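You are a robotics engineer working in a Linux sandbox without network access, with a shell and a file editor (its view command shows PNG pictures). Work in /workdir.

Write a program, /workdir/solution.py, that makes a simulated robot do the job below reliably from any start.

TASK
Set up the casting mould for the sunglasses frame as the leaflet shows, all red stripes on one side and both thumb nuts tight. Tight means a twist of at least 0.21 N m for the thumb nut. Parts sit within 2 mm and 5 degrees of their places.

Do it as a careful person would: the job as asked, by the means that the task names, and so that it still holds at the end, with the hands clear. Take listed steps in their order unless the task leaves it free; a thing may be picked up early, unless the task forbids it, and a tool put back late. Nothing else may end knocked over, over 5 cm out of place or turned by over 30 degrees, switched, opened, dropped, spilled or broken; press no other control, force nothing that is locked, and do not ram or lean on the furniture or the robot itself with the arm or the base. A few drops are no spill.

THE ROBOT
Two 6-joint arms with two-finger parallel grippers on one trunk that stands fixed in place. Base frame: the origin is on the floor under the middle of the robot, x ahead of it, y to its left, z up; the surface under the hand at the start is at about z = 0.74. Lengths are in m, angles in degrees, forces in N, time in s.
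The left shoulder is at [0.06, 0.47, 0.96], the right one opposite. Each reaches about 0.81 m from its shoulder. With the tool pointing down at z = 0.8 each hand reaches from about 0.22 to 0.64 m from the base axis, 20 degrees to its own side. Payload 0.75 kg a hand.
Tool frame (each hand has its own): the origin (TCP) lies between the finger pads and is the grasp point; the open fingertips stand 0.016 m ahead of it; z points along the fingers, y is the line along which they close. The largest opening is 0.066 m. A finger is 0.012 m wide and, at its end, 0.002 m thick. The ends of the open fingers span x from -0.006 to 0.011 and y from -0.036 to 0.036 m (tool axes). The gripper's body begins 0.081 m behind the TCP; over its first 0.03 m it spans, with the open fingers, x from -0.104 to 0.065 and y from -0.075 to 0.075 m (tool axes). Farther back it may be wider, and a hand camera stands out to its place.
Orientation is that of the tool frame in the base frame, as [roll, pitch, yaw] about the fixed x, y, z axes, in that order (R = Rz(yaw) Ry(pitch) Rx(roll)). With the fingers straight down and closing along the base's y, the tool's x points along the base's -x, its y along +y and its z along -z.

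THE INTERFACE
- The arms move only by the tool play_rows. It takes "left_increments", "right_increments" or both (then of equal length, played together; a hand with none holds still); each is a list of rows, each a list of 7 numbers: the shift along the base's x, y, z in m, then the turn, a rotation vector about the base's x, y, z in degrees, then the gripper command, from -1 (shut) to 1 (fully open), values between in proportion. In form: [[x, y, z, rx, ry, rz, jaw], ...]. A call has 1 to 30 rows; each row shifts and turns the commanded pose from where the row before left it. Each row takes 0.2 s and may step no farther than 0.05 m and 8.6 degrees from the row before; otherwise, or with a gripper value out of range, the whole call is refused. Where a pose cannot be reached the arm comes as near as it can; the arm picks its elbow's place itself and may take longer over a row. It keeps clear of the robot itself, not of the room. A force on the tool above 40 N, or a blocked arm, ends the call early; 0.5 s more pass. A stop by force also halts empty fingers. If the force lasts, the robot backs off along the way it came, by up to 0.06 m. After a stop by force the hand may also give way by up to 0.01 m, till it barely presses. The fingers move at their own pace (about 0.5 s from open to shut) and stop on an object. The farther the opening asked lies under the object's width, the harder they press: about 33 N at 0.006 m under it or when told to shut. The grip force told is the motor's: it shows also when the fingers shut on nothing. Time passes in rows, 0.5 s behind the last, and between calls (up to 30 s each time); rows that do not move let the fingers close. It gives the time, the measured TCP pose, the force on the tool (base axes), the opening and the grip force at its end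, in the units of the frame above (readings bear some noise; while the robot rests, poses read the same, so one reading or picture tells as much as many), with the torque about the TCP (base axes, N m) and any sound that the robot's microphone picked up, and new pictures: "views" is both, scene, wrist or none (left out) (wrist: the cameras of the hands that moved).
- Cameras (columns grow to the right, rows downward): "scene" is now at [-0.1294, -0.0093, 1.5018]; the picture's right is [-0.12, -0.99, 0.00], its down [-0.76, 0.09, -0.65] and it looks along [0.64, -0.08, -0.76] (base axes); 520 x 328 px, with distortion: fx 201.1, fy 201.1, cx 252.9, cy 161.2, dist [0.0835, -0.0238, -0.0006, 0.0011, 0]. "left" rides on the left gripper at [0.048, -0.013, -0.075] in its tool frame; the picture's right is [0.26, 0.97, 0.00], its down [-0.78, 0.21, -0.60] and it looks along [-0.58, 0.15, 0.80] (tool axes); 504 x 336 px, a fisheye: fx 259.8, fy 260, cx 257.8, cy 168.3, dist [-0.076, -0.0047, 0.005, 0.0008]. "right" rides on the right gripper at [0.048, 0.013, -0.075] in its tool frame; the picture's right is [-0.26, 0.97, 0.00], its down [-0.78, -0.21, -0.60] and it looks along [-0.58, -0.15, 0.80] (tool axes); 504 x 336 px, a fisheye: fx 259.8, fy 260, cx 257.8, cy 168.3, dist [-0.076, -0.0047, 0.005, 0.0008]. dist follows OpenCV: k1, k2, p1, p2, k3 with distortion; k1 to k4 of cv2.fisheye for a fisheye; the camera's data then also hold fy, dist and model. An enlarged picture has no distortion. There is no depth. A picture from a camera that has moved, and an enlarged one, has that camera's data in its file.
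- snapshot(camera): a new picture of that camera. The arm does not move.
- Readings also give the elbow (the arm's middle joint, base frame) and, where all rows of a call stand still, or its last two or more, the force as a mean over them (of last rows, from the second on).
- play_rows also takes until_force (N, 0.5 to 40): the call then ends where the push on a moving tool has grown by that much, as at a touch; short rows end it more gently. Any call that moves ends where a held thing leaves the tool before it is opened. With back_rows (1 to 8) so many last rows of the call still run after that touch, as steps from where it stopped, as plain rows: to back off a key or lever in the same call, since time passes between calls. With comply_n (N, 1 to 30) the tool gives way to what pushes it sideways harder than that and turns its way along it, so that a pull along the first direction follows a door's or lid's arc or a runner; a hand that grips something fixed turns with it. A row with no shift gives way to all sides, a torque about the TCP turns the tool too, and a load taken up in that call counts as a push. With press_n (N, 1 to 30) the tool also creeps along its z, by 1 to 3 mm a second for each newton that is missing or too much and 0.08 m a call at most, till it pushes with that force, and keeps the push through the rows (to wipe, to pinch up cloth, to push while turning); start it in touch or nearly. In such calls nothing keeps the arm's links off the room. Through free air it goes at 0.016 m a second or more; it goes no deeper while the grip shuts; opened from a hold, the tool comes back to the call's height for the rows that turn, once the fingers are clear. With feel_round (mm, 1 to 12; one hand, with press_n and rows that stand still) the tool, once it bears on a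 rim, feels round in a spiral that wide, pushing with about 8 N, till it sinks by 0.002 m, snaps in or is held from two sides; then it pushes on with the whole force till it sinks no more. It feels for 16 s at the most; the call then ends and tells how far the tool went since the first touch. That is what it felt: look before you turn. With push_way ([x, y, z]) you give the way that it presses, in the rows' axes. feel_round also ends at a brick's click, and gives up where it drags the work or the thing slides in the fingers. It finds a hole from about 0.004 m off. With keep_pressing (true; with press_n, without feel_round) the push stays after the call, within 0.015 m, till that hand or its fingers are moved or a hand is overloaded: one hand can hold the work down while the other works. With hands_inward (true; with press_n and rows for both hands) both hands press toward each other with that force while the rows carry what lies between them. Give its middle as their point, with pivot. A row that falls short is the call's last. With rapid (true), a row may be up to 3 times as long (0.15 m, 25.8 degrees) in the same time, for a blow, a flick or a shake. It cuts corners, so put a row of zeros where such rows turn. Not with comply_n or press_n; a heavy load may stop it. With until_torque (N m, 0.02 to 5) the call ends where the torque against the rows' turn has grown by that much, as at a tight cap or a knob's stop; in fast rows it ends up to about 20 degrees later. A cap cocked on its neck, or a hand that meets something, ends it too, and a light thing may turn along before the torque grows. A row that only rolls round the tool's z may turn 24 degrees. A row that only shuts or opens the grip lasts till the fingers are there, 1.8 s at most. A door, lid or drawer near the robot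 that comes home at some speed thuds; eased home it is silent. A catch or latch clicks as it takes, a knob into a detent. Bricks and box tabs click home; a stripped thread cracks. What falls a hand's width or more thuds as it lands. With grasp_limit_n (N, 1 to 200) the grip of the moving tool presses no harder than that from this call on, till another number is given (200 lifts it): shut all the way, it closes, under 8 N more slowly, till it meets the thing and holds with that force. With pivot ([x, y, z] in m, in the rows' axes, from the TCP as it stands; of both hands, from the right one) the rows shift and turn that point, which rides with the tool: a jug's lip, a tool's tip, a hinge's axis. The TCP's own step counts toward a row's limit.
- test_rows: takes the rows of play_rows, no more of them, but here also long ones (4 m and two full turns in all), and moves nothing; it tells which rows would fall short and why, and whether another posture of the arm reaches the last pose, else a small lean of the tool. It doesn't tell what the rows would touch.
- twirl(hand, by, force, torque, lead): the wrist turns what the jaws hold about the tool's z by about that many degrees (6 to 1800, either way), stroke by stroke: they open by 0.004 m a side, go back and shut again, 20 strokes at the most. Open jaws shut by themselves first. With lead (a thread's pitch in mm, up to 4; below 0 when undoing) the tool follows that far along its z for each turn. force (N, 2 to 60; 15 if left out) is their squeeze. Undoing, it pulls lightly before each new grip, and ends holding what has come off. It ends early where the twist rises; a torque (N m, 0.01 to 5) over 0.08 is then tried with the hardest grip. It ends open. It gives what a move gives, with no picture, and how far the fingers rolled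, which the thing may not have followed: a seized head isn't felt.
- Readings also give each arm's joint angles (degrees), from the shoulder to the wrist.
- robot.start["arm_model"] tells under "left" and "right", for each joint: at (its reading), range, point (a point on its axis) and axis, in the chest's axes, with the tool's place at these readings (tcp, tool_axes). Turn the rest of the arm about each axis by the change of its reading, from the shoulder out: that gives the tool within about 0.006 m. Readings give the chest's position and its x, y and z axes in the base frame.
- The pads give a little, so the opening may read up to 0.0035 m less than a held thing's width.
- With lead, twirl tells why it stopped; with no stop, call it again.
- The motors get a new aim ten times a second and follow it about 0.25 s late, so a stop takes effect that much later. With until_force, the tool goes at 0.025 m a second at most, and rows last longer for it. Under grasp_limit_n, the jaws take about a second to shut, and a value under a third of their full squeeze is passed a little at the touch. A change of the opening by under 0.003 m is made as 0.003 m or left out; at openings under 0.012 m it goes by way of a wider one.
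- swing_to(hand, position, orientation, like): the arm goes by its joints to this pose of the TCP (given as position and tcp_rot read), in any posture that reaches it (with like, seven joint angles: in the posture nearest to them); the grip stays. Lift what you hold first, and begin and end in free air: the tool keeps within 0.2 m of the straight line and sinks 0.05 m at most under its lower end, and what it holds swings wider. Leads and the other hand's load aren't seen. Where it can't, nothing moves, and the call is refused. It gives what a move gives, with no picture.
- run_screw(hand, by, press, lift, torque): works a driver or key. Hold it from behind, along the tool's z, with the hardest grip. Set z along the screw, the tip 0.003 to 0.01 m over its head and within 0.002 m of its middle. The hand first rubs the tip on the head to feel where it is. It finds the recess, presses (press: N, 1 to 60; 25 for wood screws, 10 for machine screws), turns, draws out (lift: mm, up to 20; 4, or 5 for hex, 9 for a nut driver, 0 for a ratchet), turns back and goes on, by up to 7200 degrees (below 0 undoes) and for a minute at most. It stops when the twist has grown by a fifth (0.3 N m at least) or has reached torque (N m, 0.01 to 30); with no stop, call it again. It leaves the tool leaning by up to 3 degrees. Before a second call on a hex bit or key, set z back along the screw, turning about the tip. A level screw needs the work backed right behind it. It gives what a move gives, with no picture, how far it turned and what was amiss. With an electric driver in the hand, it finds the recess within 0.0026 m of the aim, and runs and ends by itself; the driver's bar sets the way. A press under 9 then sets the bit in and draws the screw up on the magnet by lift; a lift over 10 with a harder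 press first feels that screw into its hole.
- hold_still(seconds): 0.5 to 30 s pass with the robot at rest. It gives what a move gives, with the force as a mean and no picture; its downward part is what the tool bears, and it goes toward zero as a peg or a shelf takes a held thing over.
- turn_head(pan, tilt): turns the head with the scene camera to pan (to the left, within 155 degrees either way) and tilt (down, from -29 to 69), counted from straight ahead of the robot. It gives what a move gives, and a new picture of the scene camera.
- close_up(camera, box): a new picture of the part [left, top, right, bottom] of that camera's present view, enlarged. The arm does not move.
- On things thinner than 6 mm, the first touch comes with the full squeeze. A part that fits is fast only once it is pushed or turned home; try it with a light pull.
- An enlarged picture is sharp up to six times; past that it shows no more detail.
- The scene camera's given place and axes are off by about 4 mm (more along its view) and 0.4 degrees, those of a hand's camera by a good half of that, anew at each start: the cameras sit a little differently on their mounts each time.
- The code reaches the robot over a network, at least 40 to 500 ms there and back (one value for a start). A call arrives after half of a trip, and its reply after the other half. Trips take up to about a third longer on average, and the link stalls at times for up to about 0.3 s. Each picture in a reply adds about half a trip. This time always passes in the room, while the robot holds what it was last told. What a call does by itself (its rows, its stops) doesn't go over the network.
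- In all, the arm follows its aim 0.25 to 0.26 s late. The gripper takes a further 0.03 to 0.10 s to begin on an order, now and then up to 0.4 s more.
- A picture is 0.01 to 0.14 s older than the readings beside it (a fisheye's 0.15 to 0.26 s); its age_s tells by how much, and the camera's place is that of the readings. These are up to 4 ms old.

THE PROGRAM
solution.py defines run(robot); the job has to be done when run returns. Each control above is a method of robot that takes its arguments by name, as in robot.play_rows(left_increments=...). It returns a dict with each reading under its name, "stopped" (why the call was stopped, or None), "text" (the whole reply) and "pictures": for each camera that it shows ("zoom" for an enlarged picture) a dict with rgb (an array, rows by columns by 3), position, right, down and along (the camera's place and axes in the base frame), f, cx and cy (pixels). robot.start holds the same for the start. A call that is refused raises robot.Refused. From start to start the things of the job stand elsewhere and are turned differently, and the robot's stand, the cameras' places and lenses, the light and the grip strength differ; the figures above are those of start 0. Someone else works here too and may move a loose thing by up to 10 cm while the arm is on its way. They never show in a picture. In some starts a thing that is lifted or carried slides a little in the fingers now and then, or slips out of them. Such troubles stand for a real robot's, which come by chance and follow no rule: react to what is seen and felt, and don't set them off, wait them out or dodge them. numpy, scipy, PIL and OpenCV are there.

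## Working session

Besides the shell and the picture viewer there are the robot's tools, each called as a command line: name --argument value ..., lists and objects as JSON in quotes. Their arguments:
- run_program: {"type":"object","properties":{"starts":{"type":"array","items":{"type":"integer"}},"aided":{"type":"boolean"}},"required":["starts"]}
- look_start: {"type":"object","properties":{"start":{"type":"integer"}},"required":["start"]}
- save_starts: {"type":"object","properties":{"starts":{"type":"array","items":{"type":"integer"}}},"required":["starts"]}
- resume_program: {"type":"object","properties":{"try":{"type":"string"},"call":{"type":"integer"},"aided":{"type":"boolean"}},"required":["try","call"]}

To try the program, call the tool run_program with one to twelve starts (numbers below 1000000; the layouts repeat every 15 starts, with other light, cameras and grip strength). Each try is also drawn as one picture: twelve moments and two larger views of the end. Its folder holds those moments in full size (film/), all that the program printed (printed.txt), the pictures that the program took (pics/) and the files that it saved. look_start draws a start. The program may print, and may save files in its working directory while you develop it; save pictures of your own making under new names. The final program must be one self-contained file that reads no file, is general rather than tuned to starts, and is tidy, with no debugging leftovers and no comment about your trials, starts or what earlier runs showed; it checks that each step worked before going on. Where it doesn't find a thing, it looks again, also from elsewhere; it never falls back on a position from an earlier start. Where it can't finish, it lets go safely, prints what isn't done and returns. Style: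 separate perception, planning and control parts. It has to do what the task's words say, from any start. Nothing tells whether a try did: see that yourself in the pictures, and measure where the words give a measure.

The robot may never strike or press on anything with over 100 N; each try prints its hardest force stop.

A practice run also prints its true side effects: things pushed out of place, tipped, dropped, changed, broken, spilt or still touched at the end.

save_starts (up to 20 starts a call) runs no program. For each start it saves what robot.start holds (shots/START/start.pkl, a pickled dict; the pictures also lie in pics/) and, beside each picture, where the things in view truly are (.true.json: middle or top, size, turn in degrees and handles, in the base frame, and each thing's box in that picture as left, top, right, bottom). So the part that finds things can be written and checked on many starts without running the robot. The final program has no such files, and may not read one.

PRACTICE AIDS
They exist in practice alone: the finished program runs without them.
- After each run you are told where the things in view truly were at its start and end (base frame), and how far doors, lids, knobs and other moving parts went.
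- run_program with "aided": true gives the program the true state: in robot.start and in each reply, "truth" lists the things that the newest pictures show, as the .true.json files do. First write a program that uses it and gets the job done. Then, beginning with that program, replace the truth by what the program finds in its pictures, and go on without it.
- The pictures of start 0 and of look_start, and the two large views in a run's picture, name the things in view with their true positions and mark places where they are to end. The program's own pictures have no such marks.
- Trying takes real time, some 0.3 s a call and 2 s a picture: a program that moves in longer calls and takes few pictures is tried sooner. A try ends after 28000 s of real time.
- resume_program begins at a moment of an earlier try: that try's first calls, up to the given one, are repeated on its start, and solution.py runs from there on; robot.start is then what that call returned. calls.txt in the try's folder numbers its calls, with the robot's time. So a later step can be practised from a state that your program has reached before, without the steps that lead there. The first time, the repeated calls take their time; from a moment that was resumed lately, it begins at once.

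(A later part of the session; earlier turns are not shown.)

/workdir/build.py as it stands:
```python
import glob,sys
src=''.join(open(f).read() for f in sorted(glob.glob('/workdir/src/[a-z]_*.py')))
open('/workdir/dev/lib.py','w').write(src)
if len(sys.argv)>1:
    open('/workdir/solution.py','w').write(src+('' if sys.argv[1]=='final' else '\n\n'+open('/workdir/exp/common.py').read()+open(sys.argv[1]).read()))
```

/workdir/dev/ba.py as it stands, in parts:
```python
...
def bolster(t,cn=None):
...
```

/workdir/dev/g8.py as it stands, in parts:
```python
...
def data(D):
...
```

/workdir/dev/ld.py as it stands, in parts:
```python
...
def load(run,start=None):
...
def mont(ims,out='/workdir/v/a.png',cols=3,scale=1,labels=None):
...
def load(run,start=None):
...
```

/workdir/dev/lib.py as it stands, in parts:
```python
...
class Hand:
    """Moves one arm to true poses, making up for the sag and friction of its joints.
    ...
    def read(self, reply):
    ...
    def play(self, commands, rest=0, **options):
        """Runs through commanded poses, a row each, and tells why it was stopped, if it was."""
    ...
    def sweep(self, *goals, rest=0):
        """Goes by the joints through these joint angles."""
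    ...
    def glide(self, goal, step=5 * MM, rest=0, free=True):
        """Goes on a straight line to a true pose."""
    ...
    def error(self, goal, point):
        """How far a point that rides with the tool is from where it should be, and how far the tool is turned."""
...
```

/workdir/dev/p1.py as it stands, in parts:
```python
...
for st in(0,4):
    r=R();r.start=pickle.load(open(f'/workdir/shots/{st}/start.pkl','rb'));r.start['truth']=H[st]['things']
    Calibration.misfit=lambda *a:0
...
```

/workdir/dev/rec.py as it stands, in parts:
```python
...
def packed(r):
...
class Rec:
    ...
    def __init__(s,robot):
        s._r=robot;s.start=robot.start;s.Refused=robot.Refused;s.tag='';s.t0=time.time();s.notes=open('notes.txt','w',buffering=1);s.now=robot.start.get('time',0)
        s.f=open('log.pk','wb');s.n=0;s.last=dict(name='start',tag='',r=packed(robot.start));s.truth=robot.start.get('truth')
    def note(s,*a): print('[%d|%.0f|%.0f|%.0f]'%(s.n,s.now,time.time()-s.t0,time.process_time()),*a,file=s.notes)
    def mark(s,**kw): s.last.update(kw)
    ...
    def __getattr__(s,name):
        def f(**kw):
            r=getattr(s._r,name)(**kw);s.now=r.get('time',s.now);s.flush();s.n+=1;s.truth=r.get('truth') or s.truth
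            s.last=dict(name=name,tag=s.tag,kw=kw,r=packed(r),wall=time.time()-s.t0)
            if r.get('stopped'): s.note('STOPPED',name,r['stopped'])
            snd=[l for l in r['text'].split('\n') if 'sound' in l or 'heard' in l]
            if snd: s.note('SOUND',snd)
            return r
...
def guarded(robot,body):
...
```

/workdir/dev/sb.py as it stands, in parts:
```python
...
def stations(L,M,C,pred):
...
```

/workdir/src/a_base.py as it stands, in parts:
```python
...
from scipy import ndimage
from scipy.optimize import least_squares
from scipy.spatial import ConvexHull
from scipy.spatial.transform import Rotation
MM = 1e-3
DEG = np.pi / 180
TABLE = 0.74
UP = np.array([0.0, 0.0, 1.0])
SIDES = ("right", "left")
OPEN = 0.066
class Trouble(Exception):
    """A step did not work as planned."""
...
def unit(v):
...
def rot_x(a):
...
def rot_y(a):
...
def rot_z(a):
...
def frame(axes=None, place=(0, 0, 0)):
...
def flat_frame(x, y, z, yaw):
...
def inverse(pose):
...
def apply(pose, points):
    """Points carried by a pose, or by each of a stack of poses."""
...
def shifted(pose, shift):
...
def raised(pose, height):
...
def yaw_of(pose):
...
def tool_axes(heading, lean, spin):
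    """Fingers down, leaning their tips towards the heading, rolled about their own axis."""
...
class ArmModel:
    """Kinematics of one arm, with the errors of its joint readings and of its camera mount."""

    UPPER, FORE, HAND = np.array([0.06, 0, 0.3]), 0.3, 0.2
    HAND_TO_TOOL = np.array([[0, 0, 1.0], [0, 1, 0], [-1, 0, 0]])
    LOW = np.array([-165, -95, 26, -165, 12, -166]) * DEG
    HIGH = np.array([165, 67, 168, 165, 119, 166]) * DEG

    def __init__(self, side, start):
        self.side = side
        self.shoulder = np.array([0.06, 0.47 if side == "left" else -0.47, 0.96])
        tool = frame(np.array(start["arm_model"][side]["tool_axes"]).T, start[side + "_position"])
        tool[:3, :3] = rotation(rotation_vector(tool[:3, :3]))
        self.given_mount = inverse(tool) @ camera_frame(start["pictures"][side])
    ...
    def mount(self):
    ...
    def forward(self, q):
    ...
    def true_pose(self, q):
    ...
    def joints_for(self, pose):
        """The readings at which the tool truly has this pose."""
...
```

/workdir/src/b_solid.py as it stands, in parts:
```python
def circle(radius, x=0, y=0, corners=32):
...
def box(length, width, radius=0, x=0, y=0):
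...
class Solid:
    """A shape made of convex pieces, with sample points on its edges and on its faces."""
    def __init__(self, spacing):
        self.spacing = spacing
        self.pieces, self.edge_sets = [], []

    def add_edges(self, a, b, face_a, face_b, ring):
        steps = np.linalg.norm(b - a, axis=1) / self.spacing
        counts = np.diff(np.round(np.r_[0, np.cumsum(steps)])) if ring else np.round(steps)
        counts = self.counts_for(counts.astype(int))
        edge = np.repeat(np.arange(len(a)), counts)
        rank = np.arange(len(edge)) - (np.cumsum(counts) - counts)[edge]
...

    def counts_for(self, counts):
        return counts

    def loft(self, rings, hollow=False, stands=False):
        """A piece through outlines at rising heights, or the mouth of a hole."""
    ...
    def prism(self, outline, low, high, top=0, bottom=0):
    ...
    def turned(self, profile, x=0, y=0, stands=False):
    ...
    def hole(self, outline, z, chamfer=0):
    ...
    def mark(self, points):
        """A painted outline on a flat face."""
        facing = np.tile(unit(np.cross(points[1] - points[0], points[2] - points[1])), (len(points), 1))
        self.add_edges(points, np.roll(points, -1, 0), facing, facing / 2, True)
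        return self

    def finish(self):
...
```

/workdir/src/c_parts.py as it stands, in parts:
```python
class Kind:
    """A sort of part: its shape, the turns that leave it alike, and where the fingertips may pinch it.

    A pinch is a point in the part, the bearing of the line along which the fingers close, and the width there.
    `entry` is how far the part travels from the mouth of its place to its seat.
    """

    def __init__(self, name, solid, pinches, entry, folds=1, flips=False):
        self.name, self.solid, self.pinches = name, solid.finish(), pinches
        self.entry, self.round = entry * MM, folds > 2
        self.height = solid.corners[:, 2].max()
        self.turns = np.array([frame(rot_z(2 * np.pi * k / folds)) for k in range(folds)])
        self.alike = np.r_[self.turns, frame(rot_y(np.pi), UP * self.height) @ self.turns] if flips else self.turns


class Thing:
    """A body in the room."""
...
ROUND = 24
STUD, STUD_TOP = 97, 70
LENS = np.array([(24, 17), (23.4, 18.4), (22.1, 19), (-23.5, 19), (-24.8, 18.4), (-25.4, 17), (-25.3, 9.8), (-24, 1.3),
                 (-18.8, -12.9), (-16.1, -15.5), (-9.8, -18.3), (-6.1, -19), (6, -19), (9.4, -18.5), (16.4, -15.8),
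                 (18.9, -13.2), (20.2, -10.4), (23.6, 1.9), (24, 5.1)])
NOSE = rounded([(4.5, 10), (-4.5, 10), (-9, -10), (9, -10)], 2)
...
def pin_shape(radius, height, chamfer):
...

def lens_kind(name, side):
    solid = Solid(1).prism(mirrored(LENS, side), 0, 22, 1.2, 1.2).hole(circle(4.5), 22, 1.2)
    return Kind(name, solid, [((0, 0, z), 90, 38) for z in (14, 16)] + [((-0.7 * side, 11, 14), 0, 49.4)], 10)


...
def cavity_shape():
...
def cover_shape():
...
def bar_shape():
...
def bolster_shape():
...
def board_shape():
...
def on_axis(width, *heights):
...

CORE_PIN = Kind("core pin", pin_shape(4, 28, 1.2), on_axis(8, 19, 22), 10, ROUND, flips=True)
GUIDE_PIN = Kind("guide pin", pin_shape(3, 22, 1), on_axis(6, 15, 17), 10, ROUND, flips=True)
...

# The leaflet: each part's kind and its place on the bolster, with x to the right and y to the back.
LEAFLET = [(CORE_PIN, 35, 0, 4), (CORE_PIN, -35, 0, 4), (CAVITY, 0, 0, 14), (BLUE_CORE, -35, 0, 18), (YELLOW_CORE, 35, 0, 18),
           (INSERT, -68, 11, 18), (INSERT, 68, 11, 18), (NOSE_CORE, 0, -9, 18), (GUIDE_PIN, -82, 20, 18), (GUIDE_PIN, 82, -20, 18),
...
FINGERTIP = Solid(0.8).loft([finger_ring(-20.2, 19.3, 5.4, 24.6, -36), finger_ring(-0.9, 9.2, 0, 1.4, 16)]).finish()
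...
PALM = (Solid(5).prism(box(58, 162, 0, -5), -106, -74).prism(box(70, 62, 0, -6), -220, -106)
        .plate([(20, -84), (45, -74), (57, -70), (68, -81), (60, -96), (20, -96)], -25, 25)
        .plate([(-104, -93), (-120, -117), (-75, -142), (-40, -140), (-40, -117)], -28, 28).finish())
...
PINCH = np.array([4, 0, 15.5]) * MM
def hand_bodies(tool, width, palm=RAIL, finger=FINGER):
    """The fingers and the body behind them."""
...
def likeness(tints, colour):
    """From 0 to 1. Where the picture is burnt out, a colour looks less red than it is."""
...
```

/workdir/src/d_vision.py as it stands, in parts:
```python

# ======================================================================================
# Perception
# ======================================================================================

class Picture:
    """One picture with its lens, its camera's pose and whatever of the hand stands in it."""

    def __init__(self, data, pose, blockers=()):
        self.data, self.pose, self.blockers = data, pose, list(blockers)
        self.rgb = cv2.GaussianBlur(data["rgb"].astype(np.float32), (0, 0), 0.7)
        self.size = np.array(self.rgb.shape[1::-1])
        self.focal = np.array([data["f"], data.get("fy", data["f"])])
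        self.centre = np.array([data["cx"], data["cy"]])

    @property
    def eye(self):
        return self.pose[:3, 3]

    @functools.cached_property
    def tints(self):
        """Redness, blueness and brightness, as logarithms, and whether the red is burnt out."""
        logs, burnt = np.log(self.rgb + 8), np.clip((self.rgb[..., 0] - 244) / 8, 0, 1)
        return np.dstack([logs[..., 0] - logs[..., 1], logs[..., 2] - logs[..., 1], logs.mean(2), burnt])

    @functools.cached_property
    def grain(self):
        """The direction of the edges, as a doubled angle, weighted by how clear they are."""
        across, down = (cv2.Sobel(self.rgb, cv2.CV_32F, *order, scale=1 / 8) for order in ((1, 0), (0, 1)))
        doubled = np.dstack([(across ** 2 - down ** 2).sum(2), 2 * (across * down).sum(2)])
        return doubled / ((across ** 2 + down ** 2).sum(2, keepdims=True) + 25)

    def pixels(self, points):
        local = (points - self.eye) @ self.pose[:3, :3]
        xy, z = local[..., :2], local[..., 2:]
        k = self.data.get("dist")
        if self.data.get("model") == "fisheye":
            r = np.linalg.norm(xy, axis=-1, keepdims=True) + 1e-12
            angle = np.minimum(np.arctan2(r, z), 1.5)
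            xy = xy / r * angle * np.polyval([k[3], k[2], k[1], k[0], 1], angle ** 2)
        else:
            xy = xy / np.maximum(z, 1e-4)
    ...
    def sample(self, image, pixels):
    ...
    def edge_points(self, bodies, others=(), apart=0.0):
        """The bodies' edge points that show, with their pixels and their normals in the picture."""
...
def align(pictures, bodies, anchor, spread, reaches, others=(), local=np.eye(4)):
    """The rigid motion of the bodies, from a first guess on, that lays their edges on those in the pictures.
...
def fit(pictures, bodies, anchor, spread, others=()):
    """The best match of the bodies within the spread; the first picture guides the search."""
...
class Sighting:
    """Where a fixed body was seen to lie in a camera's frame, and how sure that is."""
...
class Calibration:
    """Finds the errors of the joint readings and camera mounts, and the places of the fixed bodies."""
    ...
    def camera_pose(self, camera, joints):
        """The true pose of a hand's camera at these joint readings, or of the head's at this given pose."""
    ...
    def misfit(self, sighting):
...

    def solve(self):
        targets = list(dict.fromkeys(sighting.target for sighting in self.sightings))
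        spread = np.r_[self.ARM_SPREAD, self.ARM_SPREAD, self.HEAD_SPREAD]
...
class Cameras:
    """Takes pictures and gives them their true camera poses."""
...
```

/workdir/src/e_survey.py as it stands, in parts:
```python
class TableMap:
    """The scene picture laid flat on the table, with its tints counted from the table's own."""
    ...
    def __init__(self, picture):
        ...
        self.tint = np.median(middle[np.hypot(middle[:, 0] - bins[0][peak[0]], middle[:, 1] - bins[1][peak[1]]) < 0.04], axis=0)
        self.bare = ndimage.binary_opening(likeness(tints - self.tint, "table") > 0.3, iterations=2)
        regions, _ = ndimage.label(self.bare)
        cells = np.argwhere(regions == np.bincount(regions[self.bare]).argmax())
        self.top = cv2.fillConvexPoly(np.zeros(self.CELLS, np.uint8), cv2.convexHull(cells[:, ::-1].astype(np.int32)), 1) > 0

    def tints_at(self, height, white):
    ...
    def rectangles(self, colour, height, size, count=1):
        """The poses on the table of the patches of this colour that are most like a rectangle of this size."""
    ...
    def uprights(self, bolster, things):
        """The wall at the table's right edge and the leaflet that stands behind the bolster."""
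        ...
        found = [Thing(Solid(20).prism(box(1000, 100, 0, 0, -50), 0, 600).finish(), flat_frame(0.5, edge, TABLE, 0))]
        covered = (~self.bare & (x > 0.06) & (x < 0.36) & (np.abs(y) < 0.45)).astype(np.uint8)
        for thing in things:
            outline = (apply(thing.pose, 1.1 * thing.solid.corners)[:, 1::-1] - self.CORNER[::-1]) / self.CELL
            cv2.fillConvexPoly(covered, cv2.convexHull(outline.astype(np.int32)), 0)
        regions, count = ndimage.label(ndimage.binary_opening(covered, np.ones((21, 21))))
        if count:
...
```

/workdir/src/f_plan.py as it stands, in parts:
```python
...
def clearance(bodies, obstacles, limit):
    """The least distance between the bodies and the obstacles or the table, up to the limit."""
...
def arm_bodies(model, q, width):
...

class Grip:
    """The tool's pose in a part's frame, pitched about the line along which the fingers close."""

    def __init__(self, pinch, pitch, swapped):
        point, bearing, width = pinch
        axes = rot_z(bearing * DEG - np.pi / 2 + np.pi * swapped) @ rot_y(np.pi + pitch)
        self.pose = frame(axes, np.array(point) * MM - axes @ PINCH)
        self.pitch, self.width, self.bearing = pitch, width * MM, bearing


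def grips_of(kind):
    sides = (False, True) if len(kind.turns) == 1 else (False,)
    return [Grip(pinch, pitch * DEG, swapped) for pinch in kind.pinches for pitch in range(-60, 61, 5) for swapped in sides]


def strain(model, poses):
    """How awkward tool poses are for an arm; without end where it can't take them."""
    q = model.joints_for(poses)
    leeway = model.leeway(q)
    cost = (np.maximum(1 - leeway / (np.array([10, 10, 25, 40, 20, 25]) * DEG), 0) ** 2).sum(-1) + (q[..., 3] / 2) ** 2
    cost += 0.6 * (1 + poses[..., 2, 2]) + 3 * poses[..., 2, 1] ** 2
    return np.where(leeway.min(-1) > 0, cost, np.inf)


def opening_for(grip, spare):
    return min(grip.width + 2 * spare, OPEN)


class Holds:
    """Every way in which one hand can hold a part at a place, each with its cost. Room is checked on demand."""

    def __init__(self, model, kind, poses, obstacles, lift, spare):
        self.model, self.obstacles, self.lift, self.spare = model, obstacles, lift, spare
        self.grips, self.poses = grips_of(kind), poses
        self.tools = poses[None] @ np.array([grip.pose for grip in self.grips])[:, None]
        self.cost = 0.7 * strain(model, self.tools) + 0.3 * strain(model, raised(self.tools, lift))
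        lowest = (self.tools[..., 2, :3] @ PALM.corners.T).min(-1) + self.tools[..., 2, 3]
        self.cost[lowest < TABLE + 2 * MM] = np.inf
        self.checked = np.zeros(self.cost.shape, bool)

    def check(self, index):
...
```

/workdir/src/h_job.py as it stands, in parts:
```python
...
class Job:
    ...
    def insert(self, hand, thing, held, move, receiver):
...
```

View /workdir/v/a.png

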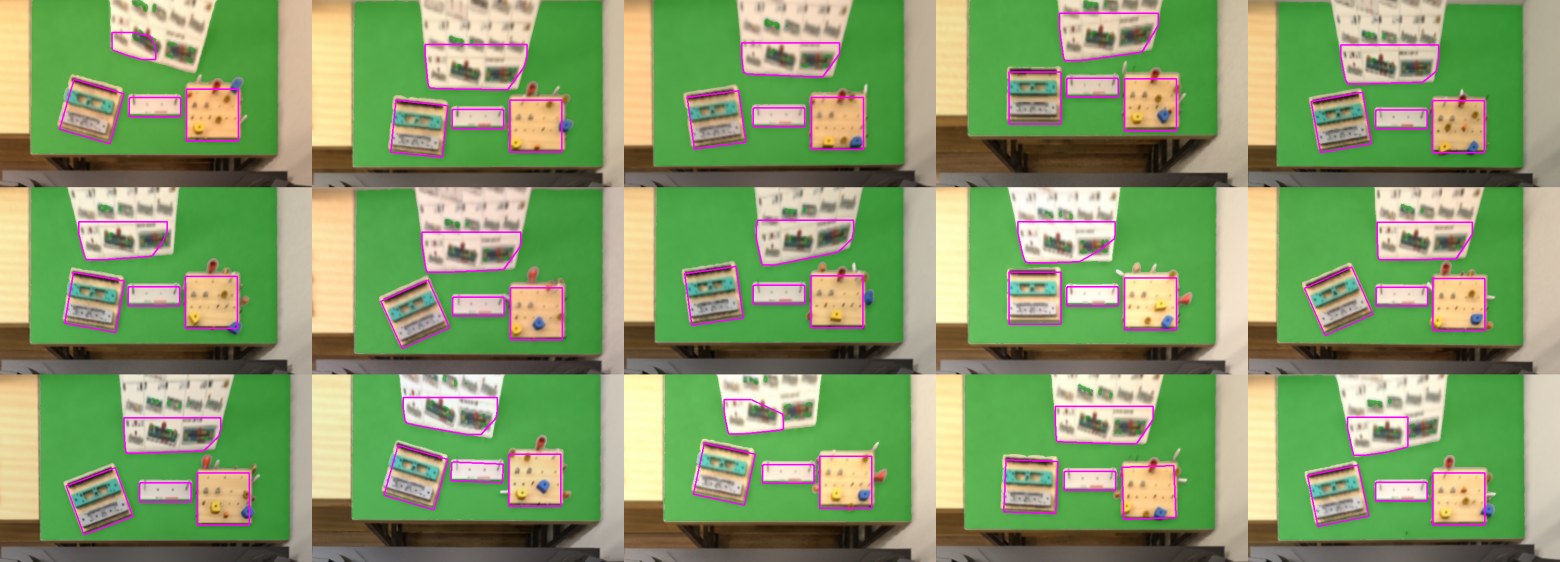

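```bash
cd /workdir && python3 - <<'E'
p='src/e_survey.py';s=open(p).read()
s=s.replace('''        self.bare = ndimage.binary_opening(likeness(tints - self.tint, "table") > 0.3, iterations=2)
        regions, _ = ndimage.label(self.bare)
        cells = np.argwhere(regions == np.bincount(regions[self.bare]).argmax())
        self.top = cv2.fillConvexPoly(np.zeros(self.CELLS, np.uint8), cv2.convexHull(cells[:, ::-1].astype(np.int32)), 1) > 0
''','''        regions, _ = ndimage.label(ndimage.binary_opening(likeness(tints - self.tint, "table") > 0.3, iterations=2))
        self.bare = regions == np.bincount(regions[regions > 0]).argmax()
        self.top = self.covered_by(self.places[self.bare])

    def covered_by(self, points):
        """The cells within the points' convex hull."""
        cells = np.round((points[:, 1::-1] - self.CORNER[::-1]) / self.CELL).astype(np.int32)
        return cv2.fillConvexPoly(np.zeros(self.CELLS, np.uint8), cv2.convexHull(cells), 1) > 0
''')
s=s.replace('''(np.abs(y) < 0.45)).astype(np.uint8)
        for thing in things:
            outline = (apply(thing.pose, 1.1 * thing.solid.corners)[:, 1::-1] - self.CORNER[::-1]) / self.CELL
            cv2.fillConvexPoly(covered, cv2.convexHull(outline.astype(np.int32)), 0)
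''','''(np.abs(y) < 0.45))
        for thing in things:
            covered &= ~self.covered_by(apply(thing.pose, 1.1 * thing.solid.corners))
''').replace("covered = (~self.bare & (x > 0.06) & (x < 0.36) & (np.abs(y) < 0.45))","covered = ~self.bare & (x > 0.06) & (x < 0.36) & (np.abs(y) < 0.45)")
open(p,'w').write(s)

p='src/b_solid.py';s=open(p).read()
s=s.replace("self.pieces, self.edge_sets = [], []","self.pieces, self.edge_sets, self.stripe = [], [], None")
s=s.replace('''        """A painted outline on a flat face."""
''','''        """The red stripe, painted on a flat face."""
        self.stripe = points.mean(0) * MM
''')
s=s.replace('''        counts = np.diff(np.round(np.r_[0, np.cumsum(steps)])) if ring else np.round(steps)
        counts = self.counts_for(counts.astype(int))
''','''        counts = (np.diff(np.round(np.r_[0, np.cumsum(steps)])) if ring else np.round(steps)).astype(int)
''').replace('''    def counts_for(self, counts):
        return counts

''','')
open(p,'w').write(s)

p='src/a_base.py';s=open(p).read()
s=s.replace("LOW = np.array([-165, -95, 26,","LOW = np.array([-165, -95, 31,")
s=s.replace("from scipy.optimize import least_squares\n","from scipy.sparse.csgraph import dijkstra\n")
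open(p,'w').write(s)

p='src/c_parts.py';s=open(p).read()
s=s.replace('''    """A sort of part: its shape, the turns that leave it alike, and where the fingertips may pinch it.

    A pinch is a point in the part, the bearing of the line along which the fingers close, and the width there.
    `entry` is how far the part travels from the mouth of its place to its seat.
    """

    def __init__(self, name, solid, pinches, entry, folds=1, flips=False):
        self.name, self.solid, self.pinches = name, solid.finish(), pinches
        self.entry, self.round = entry * MM, folds > 2
''','''    """A sort of part: its shape, the turns that leave it alike, and where the fingertips may pinch it.

    A pinch is a point in the part, the bearing of the line along which the fingers close, and the width there.
    `entry` is how far the part travels from the mouth of its place to its seat, and `slip` how much of that
    it may go by itself. `lies` holds the other ways in which it rests, as turns about its x and y axes.
    """

    def __init__(self, name, colour, solid, pinches, entry, slip, folds=1, flips=False, lies=(), rolls=(0,)):
        self.name, self.colour, self.solid, self.pinches, self.rolls = name, colour, solid.finish(), pinches, rolls
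        self.entry, self.slip, self.round, self.large = entry * MM, slip * MM, folds > 2, solid.radius > 0.05
        rests = [rot_x(about_x * DEG) @ rot_y(about_y * DEG) for about_x, about_y in ((0, 0), *lies)]
        self.rests = np.array([frame(axes, -(axes @ solid.middle) * [1, 1, 0] - UP * (solid.corners @ axes[2]).min()) for axes in rests])
''')
a=s.index('CORE_PIN = ');b=s.index('# The leaflet')
s=s[:a]+'''ON_SIDE, ON_HEAD = (0, 90), (0, 180)
CORE_PIN = Kind("core pin", "steel", pin_shape(4, 28, 1.2), on_axis(8, 19, 22), 8, 1, ROUND, True, [ON_SIDE])
GUIDE_PIN = Kind("guide pin", "black", pin_shape(3, 22, 1), on_axis(6, 15, 17.5), 10, 1, ROUND, True, [ON_SIDE])
BLUE_CORE, YELLOW_CORE = lens_kind("blue", -1), lens_kind("yellow", 1)
INSERT = Kind("hinge insert", "brass", Solid(0.7).prism(box(6, 10), 0, 22, 1, 1),
              [((0, 0, z), bearing, width) for z in (15, 17.5) for bearing, width in ((0, 6), (90, 10))],
              10, 1.5, 2, True, [ON_SIDE, (90, 0)])
NOSE_CORE = Kind("nose core", "orange", Solid(0.8).prism(NOSE, 0, 22, 1.2, 1.2),
                 [pinch for z in (15, 17.5) for pinch in (((0, 0, z), 90, 20), ((0, -3, z), 0, 15))],
                 10, 1.5, 1, True, [(90, 0), (-90, 0)])
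CAVITY = Kind("cavity plate", "grey", cavity_shape(), [((0, 0, z), 90, 60) for z in (6, 8)], 56, 2)
COVER = Kind("cover plate", "teal", cover_shape(), [((0, 0, z), 90, 60) for z in (5, 7)], 42, 2)
BAR = Kind("clamp bar", "black", bar_shape(), [((0, 0, z), 90, 18) for z in (3, 4.5)], 30, 3, rolls=(0, -10, 10, -20, 20))
WASHER = Kind("washer", "steel", Solid(0.7).prism(circle(10), 0, 5, 0.3, 0.3).hole(circle(4.35), 5, 1), on_axis(20, 1.3, 2.3),
              22, 4, ROUND)
NUT = Kind("thumb nut", "brass", Solid(0.8).prism(circle(8.5), 0, 5).prism(circle(13.85), 5, 15).hole(circle(4.35), 15),
           on_axis(28, 8, 10), 8, 0, ROUND, lies=[ON_SIDE, ON_HEAD])
FUNNEL = Kind("funnel", "red", Solid(1).prism(circle(4), 0, 7, bottom=0.8).prism(circle(6.9), 7, 18)
              .turned([(6.9, 18), (16.9, 33.6), (16.9, 45)]).hole(circle(13.9), 45), on_axis(34, 37, 39.5),
              7, 0, ROUND, lies=[(0, 70), ON_HEAD])
RISER = Kind("riser", "white", Solid(0.8).prism(circle(3.1), 0, 7, bottom=0.6).prism(circle(6), 7, 45).hole(circle(2.95), 45),
             on_axis(12, 27, 35, 40), 7, 0, ROUND, lies=[ON_SIDE, ON_HEAD])

'''+s[b:]
s=s.replace('''def lens_kind(name, side):''','''def lens_kind(colour, side):''').replace('''    return Kind(name, solid, [((0, 0, z), 90, 38) for z in (14, 16)] + [((-0.7 * side, 11, 14), 0, 49.4)], 10)''',
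'''    pinches = [((0, 0, 14), 90, 38), ((0, 0, 16.5), 90, 38), ((-0.7 * side, 10, 14), 0, 49.4)]
    return Kind(colour + " lens core", colour, solid, pinches, 16, 1.5, lies=[(-90, 0), ON_HEAD])''')
s=s.replace("(CORE_PIN, 35, 0, 4), (CORE_PIN, -35, 0, 4)","(CORE_PIN, 35, 0, 6), (CORE_PIN, -35, 0, 6)")
open(p,'w').write(s)

p='src/f_plan.py';s=open(p).read()
s=s[:s.index('class Grip:')]+'''class Grip:
    """The tool's pose in a part's frame, the point of the tool that pinches, and the part's width there."""

    def __init__(self, pose, point, width, cost=0.0):
        self.pose, self.point, self.width, self.cost = pose, point, width, cost

    def opening(self, spare):
        return np.clip(self.width + 2 * spare, 12.5 * MM, OPEN)


@functools.cache
def grips_of(kind):
    """Each pinch, pitched all round the line along which the fingers close, with their middle or a corner."""
    grips = []
    pitches = np.r_[-180:-60:10, -60:61:5, 70:180:10] * DEG
    for (rank, (place, bearing, width)), pitch, roll, swapped, along in itertools.product(
            enumerate(kind.pinches), pitches, kind.rolls, (0, 1)[:1 + (len(kind.turns) == 1)], (0, -2.5, 2.5)[:3 - 2 * kind.large]):
        axes = rot_z(bearing * DEG - np.pi / 2 + np.pi * swapped) @ rot_x(roll * DEG) @ rot_y(np.pi + pitch)
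        point = PINCH + [along * MM, 0, 0]
        grips.append(Grip(frame(axes, np.array(place) * MM - axes @ point), point, width * MM,
                          0.08 * rank + 0.1 * abs(along) + 0.06 * abs(roll) + 0.2 * np.sin(pitch) ** 2))
    return grips


def strain(model, poses):
    """How awkward tool poses are for an arm; without end where it can't take them."""
    q = model.joints_for(poses)
    leeway = model.leeway(q)
    cost = (np.maximum(1 - leeway / (np.array([10, 10, 25, 40, 20, 25]) * DEG), 0) ** 2).sum(-1) + (q[..., 3] / 2) ** 2
    cost += 0.6 * (1 + poses[..., 2, 2]) + 3 * poses[..., 2, 1] ** 2
    return np.where(leeway.min(-1) > 0, cost, np.inf)


def way_in(tool):
    """The steepest way up between the fingers."""
    return unit(UP - tool[2, 1] * tool[:3, 1])


class Station:
    """Every way in which either hand can hold a part at one place, each with its cost. Room is checked on demand.

    The hand comes from `lift` above the place, and need not go lower than `slip` above it.
    """

    def __init__(self, models, kind, grips, pose, obstacles, lift=40 * MM, slip=0.0, spare=3 * MM):
        self.models, self.grips, self.poses, self.obstacles = models, grips, pose @ kind.alike, obstacles
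        self.lift, self.slip, self.spare, self.checked = lift, slip, spare, set()
        holds = np.array([grip.pose for grip in grips])
        upward = np.einsum("ai,gij->gaj", self.poses[:, 2], holds)
        usable = (upward[..., 2] < -0.45) & (np.abs(upward[..., 1]) < 0.55)
        usable[usable] = (upward[usable] @ np.c_[PALM.corners, np.ones(len(PALM.corners))].T).min(1) > TABLE + 2 * MM
        grip, turn = np.nonzero(usable)
        tools = self.poses[turn] @ holds[grip]
        self.costs = np.full((len(models), *usable.shape), np.inf, np.float32)
        for costs, model in zip(self.costs, models):
            costs[usable] = 0.7 * strain(model, tools) + 0.3 * strain(model, raised(tools, lift))

    def is_sound(self, arm, grip):
        """Whether the cheapest hold with this arm and grip is known to have room; if not, it is looked into."""
        index = arm, grip, self.costs[arm, grip].argmin()
        if index in self.checked:
            return True
        model, tool, room = self.models[arm], self.poses[index[2]] @ self.grips[grip].pose, 3 * MM
        for height in (self.slip, 0.2 * self.lift, 0.5 * self.lift, self.lift):
            if room > 0:
                q = model.joints_for(shifted(tool, height * way_in(tool)))
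                room = clearance(arm_bodies(model, q, self.grips[grip].opening(self.spare)), self.obstacles, room)
        self.costs[index] += np.inf if room < 0.3 * MM else 0.8 * (1 - room / (3 * MM)) ** 2
        self.checked.add(index)
        return False

    def pose_for(self, arm, grip):
        return self.poses[self.costs[arm, grip].argmin()]


class InHand(Station):
    """A part that one hand already holds, by the first of the grips."""

    def __init__(self, arm, grips):
        self.poses, self.costs = np.eye(4)[None], np.full((2, len(grips), 1), np.inf, np.float32)
        self.costs[arm, 0] = 0

    def is_sound(self, arm, grip):
        return True


class Move:
    """A part's way from one place to the next in one grip."""

    def __init__(self, side, grip, start, end, final, cost):
        self.side, self.grip, self.start, self.end, self.final, self.cost = side, grip, start, end, final, cost


def cheapest_path(costs):
    """The cheapest way from the first stop to the second, with its cost."""
    total, before = dijkstra(np.where(np.isfinite(costs), costs, 0), indices=0, return_predecessors=True)
    path = [1]
    while np.isfinite(total[1]) and path[0] != 0:
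        path.insert(0, before[path[0]])
    return path, total[1]


def first_move(stations, grips):
    """The first move on the cheapest way from the first station to the second, by way of the others."""
    extra = np.tile([grip.cost + 0.6 for grip in grips], 2).astype(np.float32)
    holds = np.array([station.costs.min(2).ravel() for station in stations])
    legs = np.array([(holds + (hold + extra)).min(1) for hold in holds])
    while True:
        path, cost = cheapest_path(legs)
        if not np.isfinite(cost):
            return None
        choices = [divmod((holds[a] + holds[b] + extra).argmin(), len(grips)) for a, b in zip(path, path[1:])]
        doubtful = next((stop for leg, choice in enumerate(choices) for stop in path[leg:leg + 2]
                         if not stations[stop].is_sound(*choice)), None)
        if doubtful is None:
            arm, grip = choices[0]
            return Move(SIDES[arm], grips[grip], *(stations[stop].pose_for(arm, grip) for stop in path[:2]), len(path) == 2, cost)
        holds[doubtful] = stations[doubtful].costs.min(2).ravel()
        legs[doubtful] = legs[:, doubtful] = (holds + (holds[doubtful] + extra)).min(1)


class Passage:
    """Finds free ways for an arm and for what it carries."""

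    ROOM = 18 * MM

    def __init__(self, model, width, carried, obstacles):
        self.model, self.width, self.carried, self.obstacles = model, width, carried, obstacles

    def room(self, q, limit=ROOM):
        bodies = [(solid, self.model.true_pose(q) @ held) for solid, held in self.carried]
        return clearance(arm_bodies(self.model, q, self.width) + bodies, self.obstacles, limit)

    def rise(self, pose):
        """How far the tool has to rise from here to be in the open."""
        best, most = 0.0, -np.inf
        for height in np.arange(0, 0.101, 0.01):
            q = self.model.joints_for(raised(pose, height))
            room = self.room(q, 12 * MM)
            if self.model.leeway(q)[2] > -8 * DEG and room > most + 1 * MM:
                best, most = height, room
            if most >= 11 * MM:
                break
        return best

    def route(self, start, goal):
        """Joint angles to pass through."""
        ends = [(self.model.forward(q)[:3, 3], 0.8 * self.room(q)) for q in (start, goal)]

        def is_free(q):
            place = self.model.forward(q)[:3, 3]
            needed = min(self.ROOM, *(room + 0.15 * np.linalg.norm(place - end) for end, room in ends))
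            return needed <= 0 or self.room(q, needed) >= needed

        backs = np.array([(-3, 1, 2), (-7, 3, 4), (-13, 6, 7), (-20, 12, 8), (-30, 22, 8), (-40, 40, 0)]) * DEG
        stops = np.array([start, goal] + [q + [0, shoulder, elbow, 0, wrist, 0] for shoulder, elbow, wrist in backs
                                          for q in (start, goal, (start + goal) / 2)])
        stops[2:] = np.clip(stops[2:], self.model.LOW, self.model.HIGH)
        lengths = np.abs(stops[:, None] - stops) @ [0.7, 0.7, 0.4, 0.25, 0.25, 0.15]
        costs, known = lengths + 0.05, set()
        while True:
            path, cost = cheapest_path(costs)
            if not np.isfinite(cost):
                raise Trouble("there is no free way for the %s arm" % self.model.side)
            leg = next((leg for leg in zip(path, path[1:]) if leg not in known), None)
            if leg is None:
                return stops[path[1:]]
            known.add(leg)
            if not all(map(is_free, np.linspace(*stops[list(leg[::-1])], int(lengths[leg] / 0.02) + 3))):
                costs[leg] = np.inf


def viewpoint(model, target, distance, obstacles, chance):
    """A random safe pose of the tool from which its camera has the target in clear view."""
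    heading = np.arctan2(*(target - model.shoulder)[1::-1])
    ray = np.array([-0.36, 0.1 if model.side == "left" else -0.1, 0.93])
    for _ in range(400):
        turn, lean, spin = chance.uniform([-50, -20, -100], [50, 40, 100]) * DEG
        axes = tool_axes(heading + turn, lean, spin)
        pose = frame(axes, target - axes @ (model.mount[:3, 3] + ray * distance))
        q = model.joints_for(pose)
        bodies = arm_bodies(model, q, OPEN)
        if (model.leeway(q).min() > 6 * DEG and abs(q[3]) < 100 * DEG and clearance(bodies, obstacles, 0.04) >= 0.04
                and clearance(bodies, [], 0.1) >= 0.1):
            return pose
    return None
'''
open(p,'w').write(s)

p='src/d_vision.py';s=open(p).read()
s=s.replace('''    def solve(self):
''','''    def find_mount(self, picture, width):
        """Sets a hand's camera on its mount by where it sees the fingertips."""
        model = self.models[picture.camera]
        match = align([Picture(picture.data, model.given_mount)], hand_bodies(np.eye(4), width, None, FINGERTIP),
                      frame(None, PINCH), np.r_[[4 * MM] * 3, [0.05 * DEG] * 3], (16, 10, 6, 3))
        return (inverse(match.motion) @ model.given_mount)[:3, 3]

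    def sight(self, picture, targets, others, doubt):
        """Notes where the picture shows the fixed bodies; its camera may be off by the doubt."""
        picture.pose = self.camera_pose(picture.camera, picture.joints)
        bodies = [thing.body for thing in targets + others]
        picture.pose = inverse(fit([picture], bodies, picture.pose, np.repeat([0.15 * doubt, doubt], 3)).motion) @ picture.pose
        for target in targets:
            anchor = raised(target.pose, 13 * MM)
            match = align([picture], [target.body], anchor, np.repeat([5 * MM, DEG], 3), (4, 2),
                          [thing.body for thing in targets + others if thing is not target])
            if match.count > 40 and match.support > 0.5:
                self.sightings.append(Sighting(picture.camera, picture.joints, target, picture, anchor, match))

    def solve(self):
''')
open(p,'w').write(s)

s='''

# ======================================================================================
# The job
# ======================================================================================

class Workplace:
    """The robot, what is known of the room, and the looks and free moves that find it out."""

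    def __init__(self, robot):
        self.robot = robot
        self.models = {side: ArmModel(side, robot.start) for side in SIDES}
        self.hands = {side: Hand(robot, self.models[side]) for side in SIDES}
        self.calibration = Calibration(self.models)
        self.cameras = Cameras(robot, self.hands, self.calibration)
        self.chance = np.random.default_rng(1)
        self.table = self.bolster = None
        self.boards, self.uprights, self.loose, self.mould = [], [], [], []

    def obstacles(self, *without):
        return [thing.body for thing in self.boards + self.uprights + self.loose + self.mould if thing not in without]

    def other_arm(self, hand):
        other = self.hands[SIDES[hand.side == SIDES[0]]]
        return arm_bodies(other.model, other.q, other.width)

    def travel(self, hand, pose, thing=None, held=None, rest=0):
        passage = Passage(hand.model, hand.width if thing else max(hand.jaw, hand.width), [(thing.solid, held)] if thing else [],
                          self.obstacles(thing) + self.other_arm(hand))
        up, down = passage.rise(hand.pose), passage.rise(pose)
        if up:
            hand.glide(raised(hand.pose, up))
        hand.sweep(*passage.route(hand.q, hand.model.joints_for(raised(pose, down))), rest=0 if down else rest)
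        if down:
            hand.glide(pose, rest=rest)

    def park(self, hand):
        pose = frame(tool_axes(0, 0, 0), (0.25, 0.42 if hand.side == "left" else -0.46, 1.05))
        if np.abs(hand.error(pose, PINCH)).max() > 0.05:
            self.travel(hand, pose)

    def find_furniture(self):
        """Finds the bolster, the boards, the plates, the wall and the leaflet with the head's camera."""
        for tilt in (44, 36, 52):
            self.robot.turn_head(pan=0, tilt=tilt)
            self.table = TableMap(self.cameras.wide("scene"))
            bolsters = self.table.rectangles("grey", 14 * MM, (0.248, 0.09))
            boards = self.table.rectangles("wood", 12 * MM, (0.25, 0.25), 2)
            if bolsters and len(boards) == 2:
                break
        else:
            raise Trouble("the bolster plate and the two boards are not to be seen")
        self.bolster = Thing(bolster_shape(), bolsters[0])
        self.mould = [self.bolster]
        self.boards = [Thing(board_shape(), pose) for pose in sorted(boards, key=lambda pose: pose[1, 3])]
        self.uprights = self.table.uprights(self.bolster.pose, self.boards + self.mould)
        for kind in (CAVITY, COVER, BAR):
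            for pose in self.table.rectangles(kind.colour, BLOCKS + kind.height, np.ptp(kind.solid.corners, axis=0)[:2]):
                self.loose.append(Thing(kind.solid, raised(pose, BLOCKS), kind))
        pictures = []
        for thing in self.loose + self.mould + self.boards:
            pictures.append(self.cameras.close("scene", apply(thing.pose, thing.solid.corners)))
            lay_flat(pictures[-1:], thing, self.obstacles(thing), self.table.tint)
        return pictures[-3:]

    def look_round(self, hand, targets):
        """Shows each target to the hand's camera from a side of its own."""
        for target in targets:
            pose = viewpoint(hand.model, target, self.chance.uniform(0.19, 0.24), self.obstacles() + self.other_arm(hand), self.chance)
            if pose is not None:
                self.travel(hand, pose, rest=4)
                yield target

    def survey(self):
        """Finds the furniture, the errors of arms and cameras, and gives pictures of the parts."""
        for side in SIDES[::-1]:
            self.park(self.hands[side])
        wide = self.find_furniture()
        fixed, close = self.mould + self.boards, []
        for picture in wide:
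            self.calibration.sight(picture, fixed, self.loose, 0.2 * DEG)
        middle, right, left = (thing.pose[:3, 3] + 15 * MM * UP for thing in fixed)
        ring = [(1, 1), (1, 0), (1, -1), (0, -1), (-1, -1), (-1, 0), (-1, 1), (0, 1), (0, 0)]
        tours = {"left": [left + (0, -0.08, 0), left, left + (0.03, -0.06, 0), left + (-0.04, -0.1, 0)]
                 + [middle + (0, y, 0) for y in (0.1, 0.06, 0.02, 0.08)],
                 "right": [middle + (0, y, 0) for y in (-0.12, -0.04, 0.02, -0.08)] + [right + (0.115 * x, 0.115 * y, 0) for x, y in ring]}
        for side, tour in tours.items():
            hand, mounts = self.hands[side], []
            for target in self.look_round(hand, tour):
                wide.append(self.cameras.wide(side))
                mounts.append(self.calibration.find_mount(wide[-1], hand.width))
                hand.model.seen_mount = frame(hand.model.given_mount[:3, :3], np.median(mounts, axis=0))
                self.calibration.sight(wide[-1], fixed, self.loose, (2.5 if len(mounts) < 4 else 1) * DEG)
                self.calibration.solve()
                if side == "right":
                    close.append(self.cameras.close(side, target, border=112))
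            self.park(hand)
        self.calibration.sightings = []
        for picture in wide:
            self.calibration.sight(picture, fixed, self.loose, 0.2 * DEG)
        self.calibration.solve()
        return wide, close
'''
open('src/h_place.py','w').write(s)
import os;os.rename('src/h_job.py','dev/old_job.py')
p='src/e_survey.py';s=open(p).read()
s+='''

def lay_flat(pictures, thing, others, white):
    """Refines a large thing's place, and tells its front from its back by its edges and its stripe."""
    options = []
    for turn in (0, np.pi)[:1 + (thing.solid.stripe is not None)]:
        pose = thing.pose @ frame(rot_z(turn))
        match = fit(pictures, [(thing.solid, pose)], pose, np.r_[5 * MM, 5 * MM, 0.3 * MM, 0.05 * DEG, 0.05 * DEG, 1.5 * DEG], others)
        pose, merit = match.motion @ pose, match.support
        if thing.solid.stripe is not None:
            stripe = apply(pose, thing.solid.stripe + np.outer(np.linspace(-20, 20, 9), [MM, 0, 0]))
            merit += np.clip(pictures[0].sample(pictures[0].tints, pictures[0].pixels(stripe))[:, 0].mean() - white[0], 0.2, 0.6)
        options.append((merit, flat_frame(*pose[:2, 3], thing.pose[2, 3], yaw_of(pose))))
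    thing.pose = max(options, key=lambda option: option[0])[1]
'''
open(p,'w').write(s)
p='src/c_parts.py';s=open(p).read()
s=s.replace("STUD, STUD_TOP = 97, 70\n","STUD, STUD_TOP = 97, 70\nBOARD, BLOCKS = 12 * MM, 19 * MM\n")
open(p,'w').write(s)
E
cp exp/common.py dev/old_common.py; cat > exp/common.py <<'E'
import sys,pickle; sys.path.insert(0,'/workdir/dev')
from rec import guarded
def over(P,bodies,others=()):
    im=P.data['rgb'].copy();_,uv,_=P.edge_points(bodies,others)
    for u,v in uv: im[int(round(v)),int(round(u))]=(255,0,255)
    return im
def run(robot): guarded(robot,body)
E
cat > exp/data.py <<'E'
def body(r):
    W=Workplace(r);C=W.calibration
    tr=[];get=r.__getattr__
    wide,close=W.survey()
    c=W.boards[0].pose[:3,3];W.hands['right'].play([],3)
    scene=[W.cameras.close('scene',c+np.array([[x,y,0],[x,y+.21,0],[x+.19,y,.05],[x+.19,y+.21,.05]])) for x in(-.19,0) for y in(-.21,0)]
    for h in SIDES:
        r.note(h,W.models[h].errors[:6]/DEG,W.models[h].errors[6:9]/MM,np.array([np.linalg.norm(C.misfit(s)) for s in C.sightings if s.camera==h]).round(1))
    r.note('scene',C.head_errors/MM,[round(np.linalg.norm(C.misfit(s)),1) for s in C.sightings if s.camera=='scene'])
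    r.note([(t.pose[:3,3].round(4),round(yaw_of(t.pose)/DEG,1)) for t in W.mould+W.boards+W.loose])
    from rec import packed
    pk=lambda P:dict(data=packed({'pictures':{'a':P.data}})['pictures']['a'],camera=P.camera,joints=P.joints,pose=C.camera_pose(P.camera,P.joints),widths={h:W.hands[h].width for h in SIDES})
    pickle.dump(dict(wide=[pk(P) for P in wide],close=[pk(P) for P in close+scene],table=pk(W.table.picture),bolster=W.bolster.pose,boards=[b.pose for b in W.boards],plates=[b.pose for b in W.loose],
      errors={h:(W.models[h].errors,W.models[h].seen_mount) for h in SIDES},head=C.head_errors,truth=r.all_truth,q={h:W.hands[h].q for h in SIDES}),open('data.pk','wb'))
E
python3 - <<'E'
p='/workdir/dev/rec.py';s=open(p).read()
s=s.replace("s.truth=robot.start.get('truth')\n","s.truth=robot.start.get('truth');s.all_truth={}\n").replace("            s.last=dict(name=name,","            for t in r.get('truth') or (): s.all_truth[t['name'],tuple(t['centre'])]=t\n            s.last=dict(name=name,")
open(p,'w').write(s)
E
python3 build.py exp/data.py && python3 -c "import solution"
```

```text
(no output)
```

run_program --starts '[6]' --aided true

```text
start 6: the program ran to its end; ended at 146 s after 69 calls; force stops 0; side effects: none; picture: runs/013_start6/film.png
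truly, at the start (base frame, m): cavity plate middle [0.369, 0.177, 0.766], turned -66.0 degrees; cover plate middle [0.457, 0.217, 0.765], turned -66.0 degrees; clamp bar middle [0.53, 0.249, 0.763], turned -66.0 degrees; blue lens core middle [0.378, -0.372, 0.763], turned -143.0 degrees; yellow lens core middle [0.352, -0.266, 0.763], turned -141.0 degrees; nose core middle [0.55, -0.42, 0.763], turned 111.0 degrees; hinge insert middle [0.414, -0.273, 0.756], turned -90.0 degrees; thick washer middle [0.471, -0.283, 0.761], turned -90.0 degrees; vent riser middle [0.508, -0.23, 0.754], turned -162.0 degrees; hinge insert middle [0.315, -0.353, 0.751], turned 174.0 degrees; core pin middle [0.326, -0.506, 0.751], turned 135.0 degrees; thick washer middle [0.471, -0.339, 0.761], turned -90.0 degrees; vent riser middle [0.537, -0.453, 0.767], turned -90.0 degrees; pouring funnel middle [0.605, -0.349, 0.752], turned 95.0 degrees; thumb nut middle [0.416, -0.478, 0.759], turned 26.0 degrees; thumb nut middle [0.584, -0.476, 0.752], turned 109.0 degrees
truly, at the end (base frame, m): cavity plate middle [0.369, 0.177, 0.766], turned -66.0 degrees; cover plate middle [0.457, 0.217, 0.765], turned -66.0 degrees; clamp bar middle [0.53, 0.249, 0.763], turned -66.0 degrees; blue lens core middle [0.378, -0.372, 0.763], turned -143.0 degrees; yellow lens core middle [0.352, -0.266, 0.763], turned -141.0 degrees; nose core middle [0.55, -0.42, 0.763], turned 111.0 degrees; hinge insert middle [0.414, -0.273, 0.756], turned -90.0 degrees; core pin middle [0.583, -0.437, 0.754], turned 138.0 degrees; thick washer middle [0.471, -0.283, 0.761], turned -90.0 degrees; vent riser middle [0.508, -0.23, 0.754], turned -162.0 degrees; hinge insert middle [0.315, -0.353, 0.751],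 turned 174.0 degrees; guide pin middle [0.471, -0.242, 0.751], turned -177.0 degrees; core pin middle [0.326, -0.506, 0.751], turned 135.0 degrees; thick washer middle [0.471, -0.339, 0.761], turned -90.0 degrees; vent riser middle [0.537, -0.453, 0.767], turned -90.0 degrees; pouring funnel middle [0.605, -0.349, 0.752], turned 95.0 degrees
```

```bash
cd /workdir && cut -c1-500 runs/013_start6/notes.txt; cd dev; cat > ds.py <<'E'
from ld import *; from lib import *
import pickle,glob
def dataset(st):
    D=pickle.load(open(sorted(glob.glob(f'/workdir/runs/01[3-5]_start{st}/data.pk'))[-1],'rb'))
    S=pickle.load(open(f'/workdir/shots/{st}/start.pkl','rb'));M={h:ArmModel(h,S) for h in SIDES}
    for h in SIDES: M[h].errors,M[h].seen_mount=D['errors'][h]
    def pic(d):
        data={**d['data'],'rgb':cv2.imdecode(d['data']['rgb'],1)};c=d['camera']
        bl=hand_bodies(M[c].true_pose(d['joints']),.066) if c!='scene' else [b for h in SIDES for b in arm_bodies(M[h],D['q'][h],.066)]
        P=Picture(data,d['pose'],bl);P.camera,P.joints=c,d['joints'];return P
    D['wide']=[pic(d) for d in D['wide']];D['close']=[pic(d) for d in D['close']];D['table']=pic(D['table']);D['models']=M
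    T=[]
    for t in list(D['truth'].values())[::-1]:
        if not any(u['name']==t['name'] and np.linalg.norm(np.subtract(u['centre'],t['centre']))<.006 for u in T): T.append(t)
    D['truth']=T
    return D
E
python3 -c "
from ds import *
D=dataset(6);print(len(D['truth']));mont([P.data['rgb'] for P in D['close'][2:]],cols=5,scale=.62)"
```

```text
[0|0|0|0] /workdir/runs/013_start6
[69|143|134|14] right [ 0.56 -0.15  0.18 -1.   -1.56  4.45] [ 0.62  0.23 -0.56] [2.4 2.  4.1 0.5 3.8 3.1 1.8 3.2 0.6 4.4 1.8 1.5 5.6 3.5 1.4 2.9 1.4 1.1 3.9 1.6 3.2 0.6 2.4 1.2 1.5 3.  1.1 1.9]
[69|143|134|14] left [ 0.88 -0.42  0.38 -2.   -0.06  1.07] [ 0.64  0.86 -0.02] [1.9 1.3 0.7 1.6 1.1 1.4 5.9 1.1 2.5 2.4 2.3 2.6 2.1]
[69|143|134|14] scene [  0.35  -2.18  -1.13   3.75 -10.36  -4.27] [np.float64(3.3), np.float64(1.0), np.float64(2.1), np.float64(2.8), np.float64(31.4)]
[69|143|134|14] [(array([ 0.48, -0.09,  0.74]), np.float64(-89.8)), (array([ 0.45, -0.37,  0.74]), np.float64(-179.8)), (array([0.45, 0.21, 0.74]), np.float64(-155.8)), (array([0.37, 0.17, 0.76]), np.float64(-66.2)), (array([0.45, 0.21, 0.76]), np.float64(-66.2)), (array([0.53, 0.24, 0.76]), np.float64(-66.2))]
[69|143|134|14] end
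21
```

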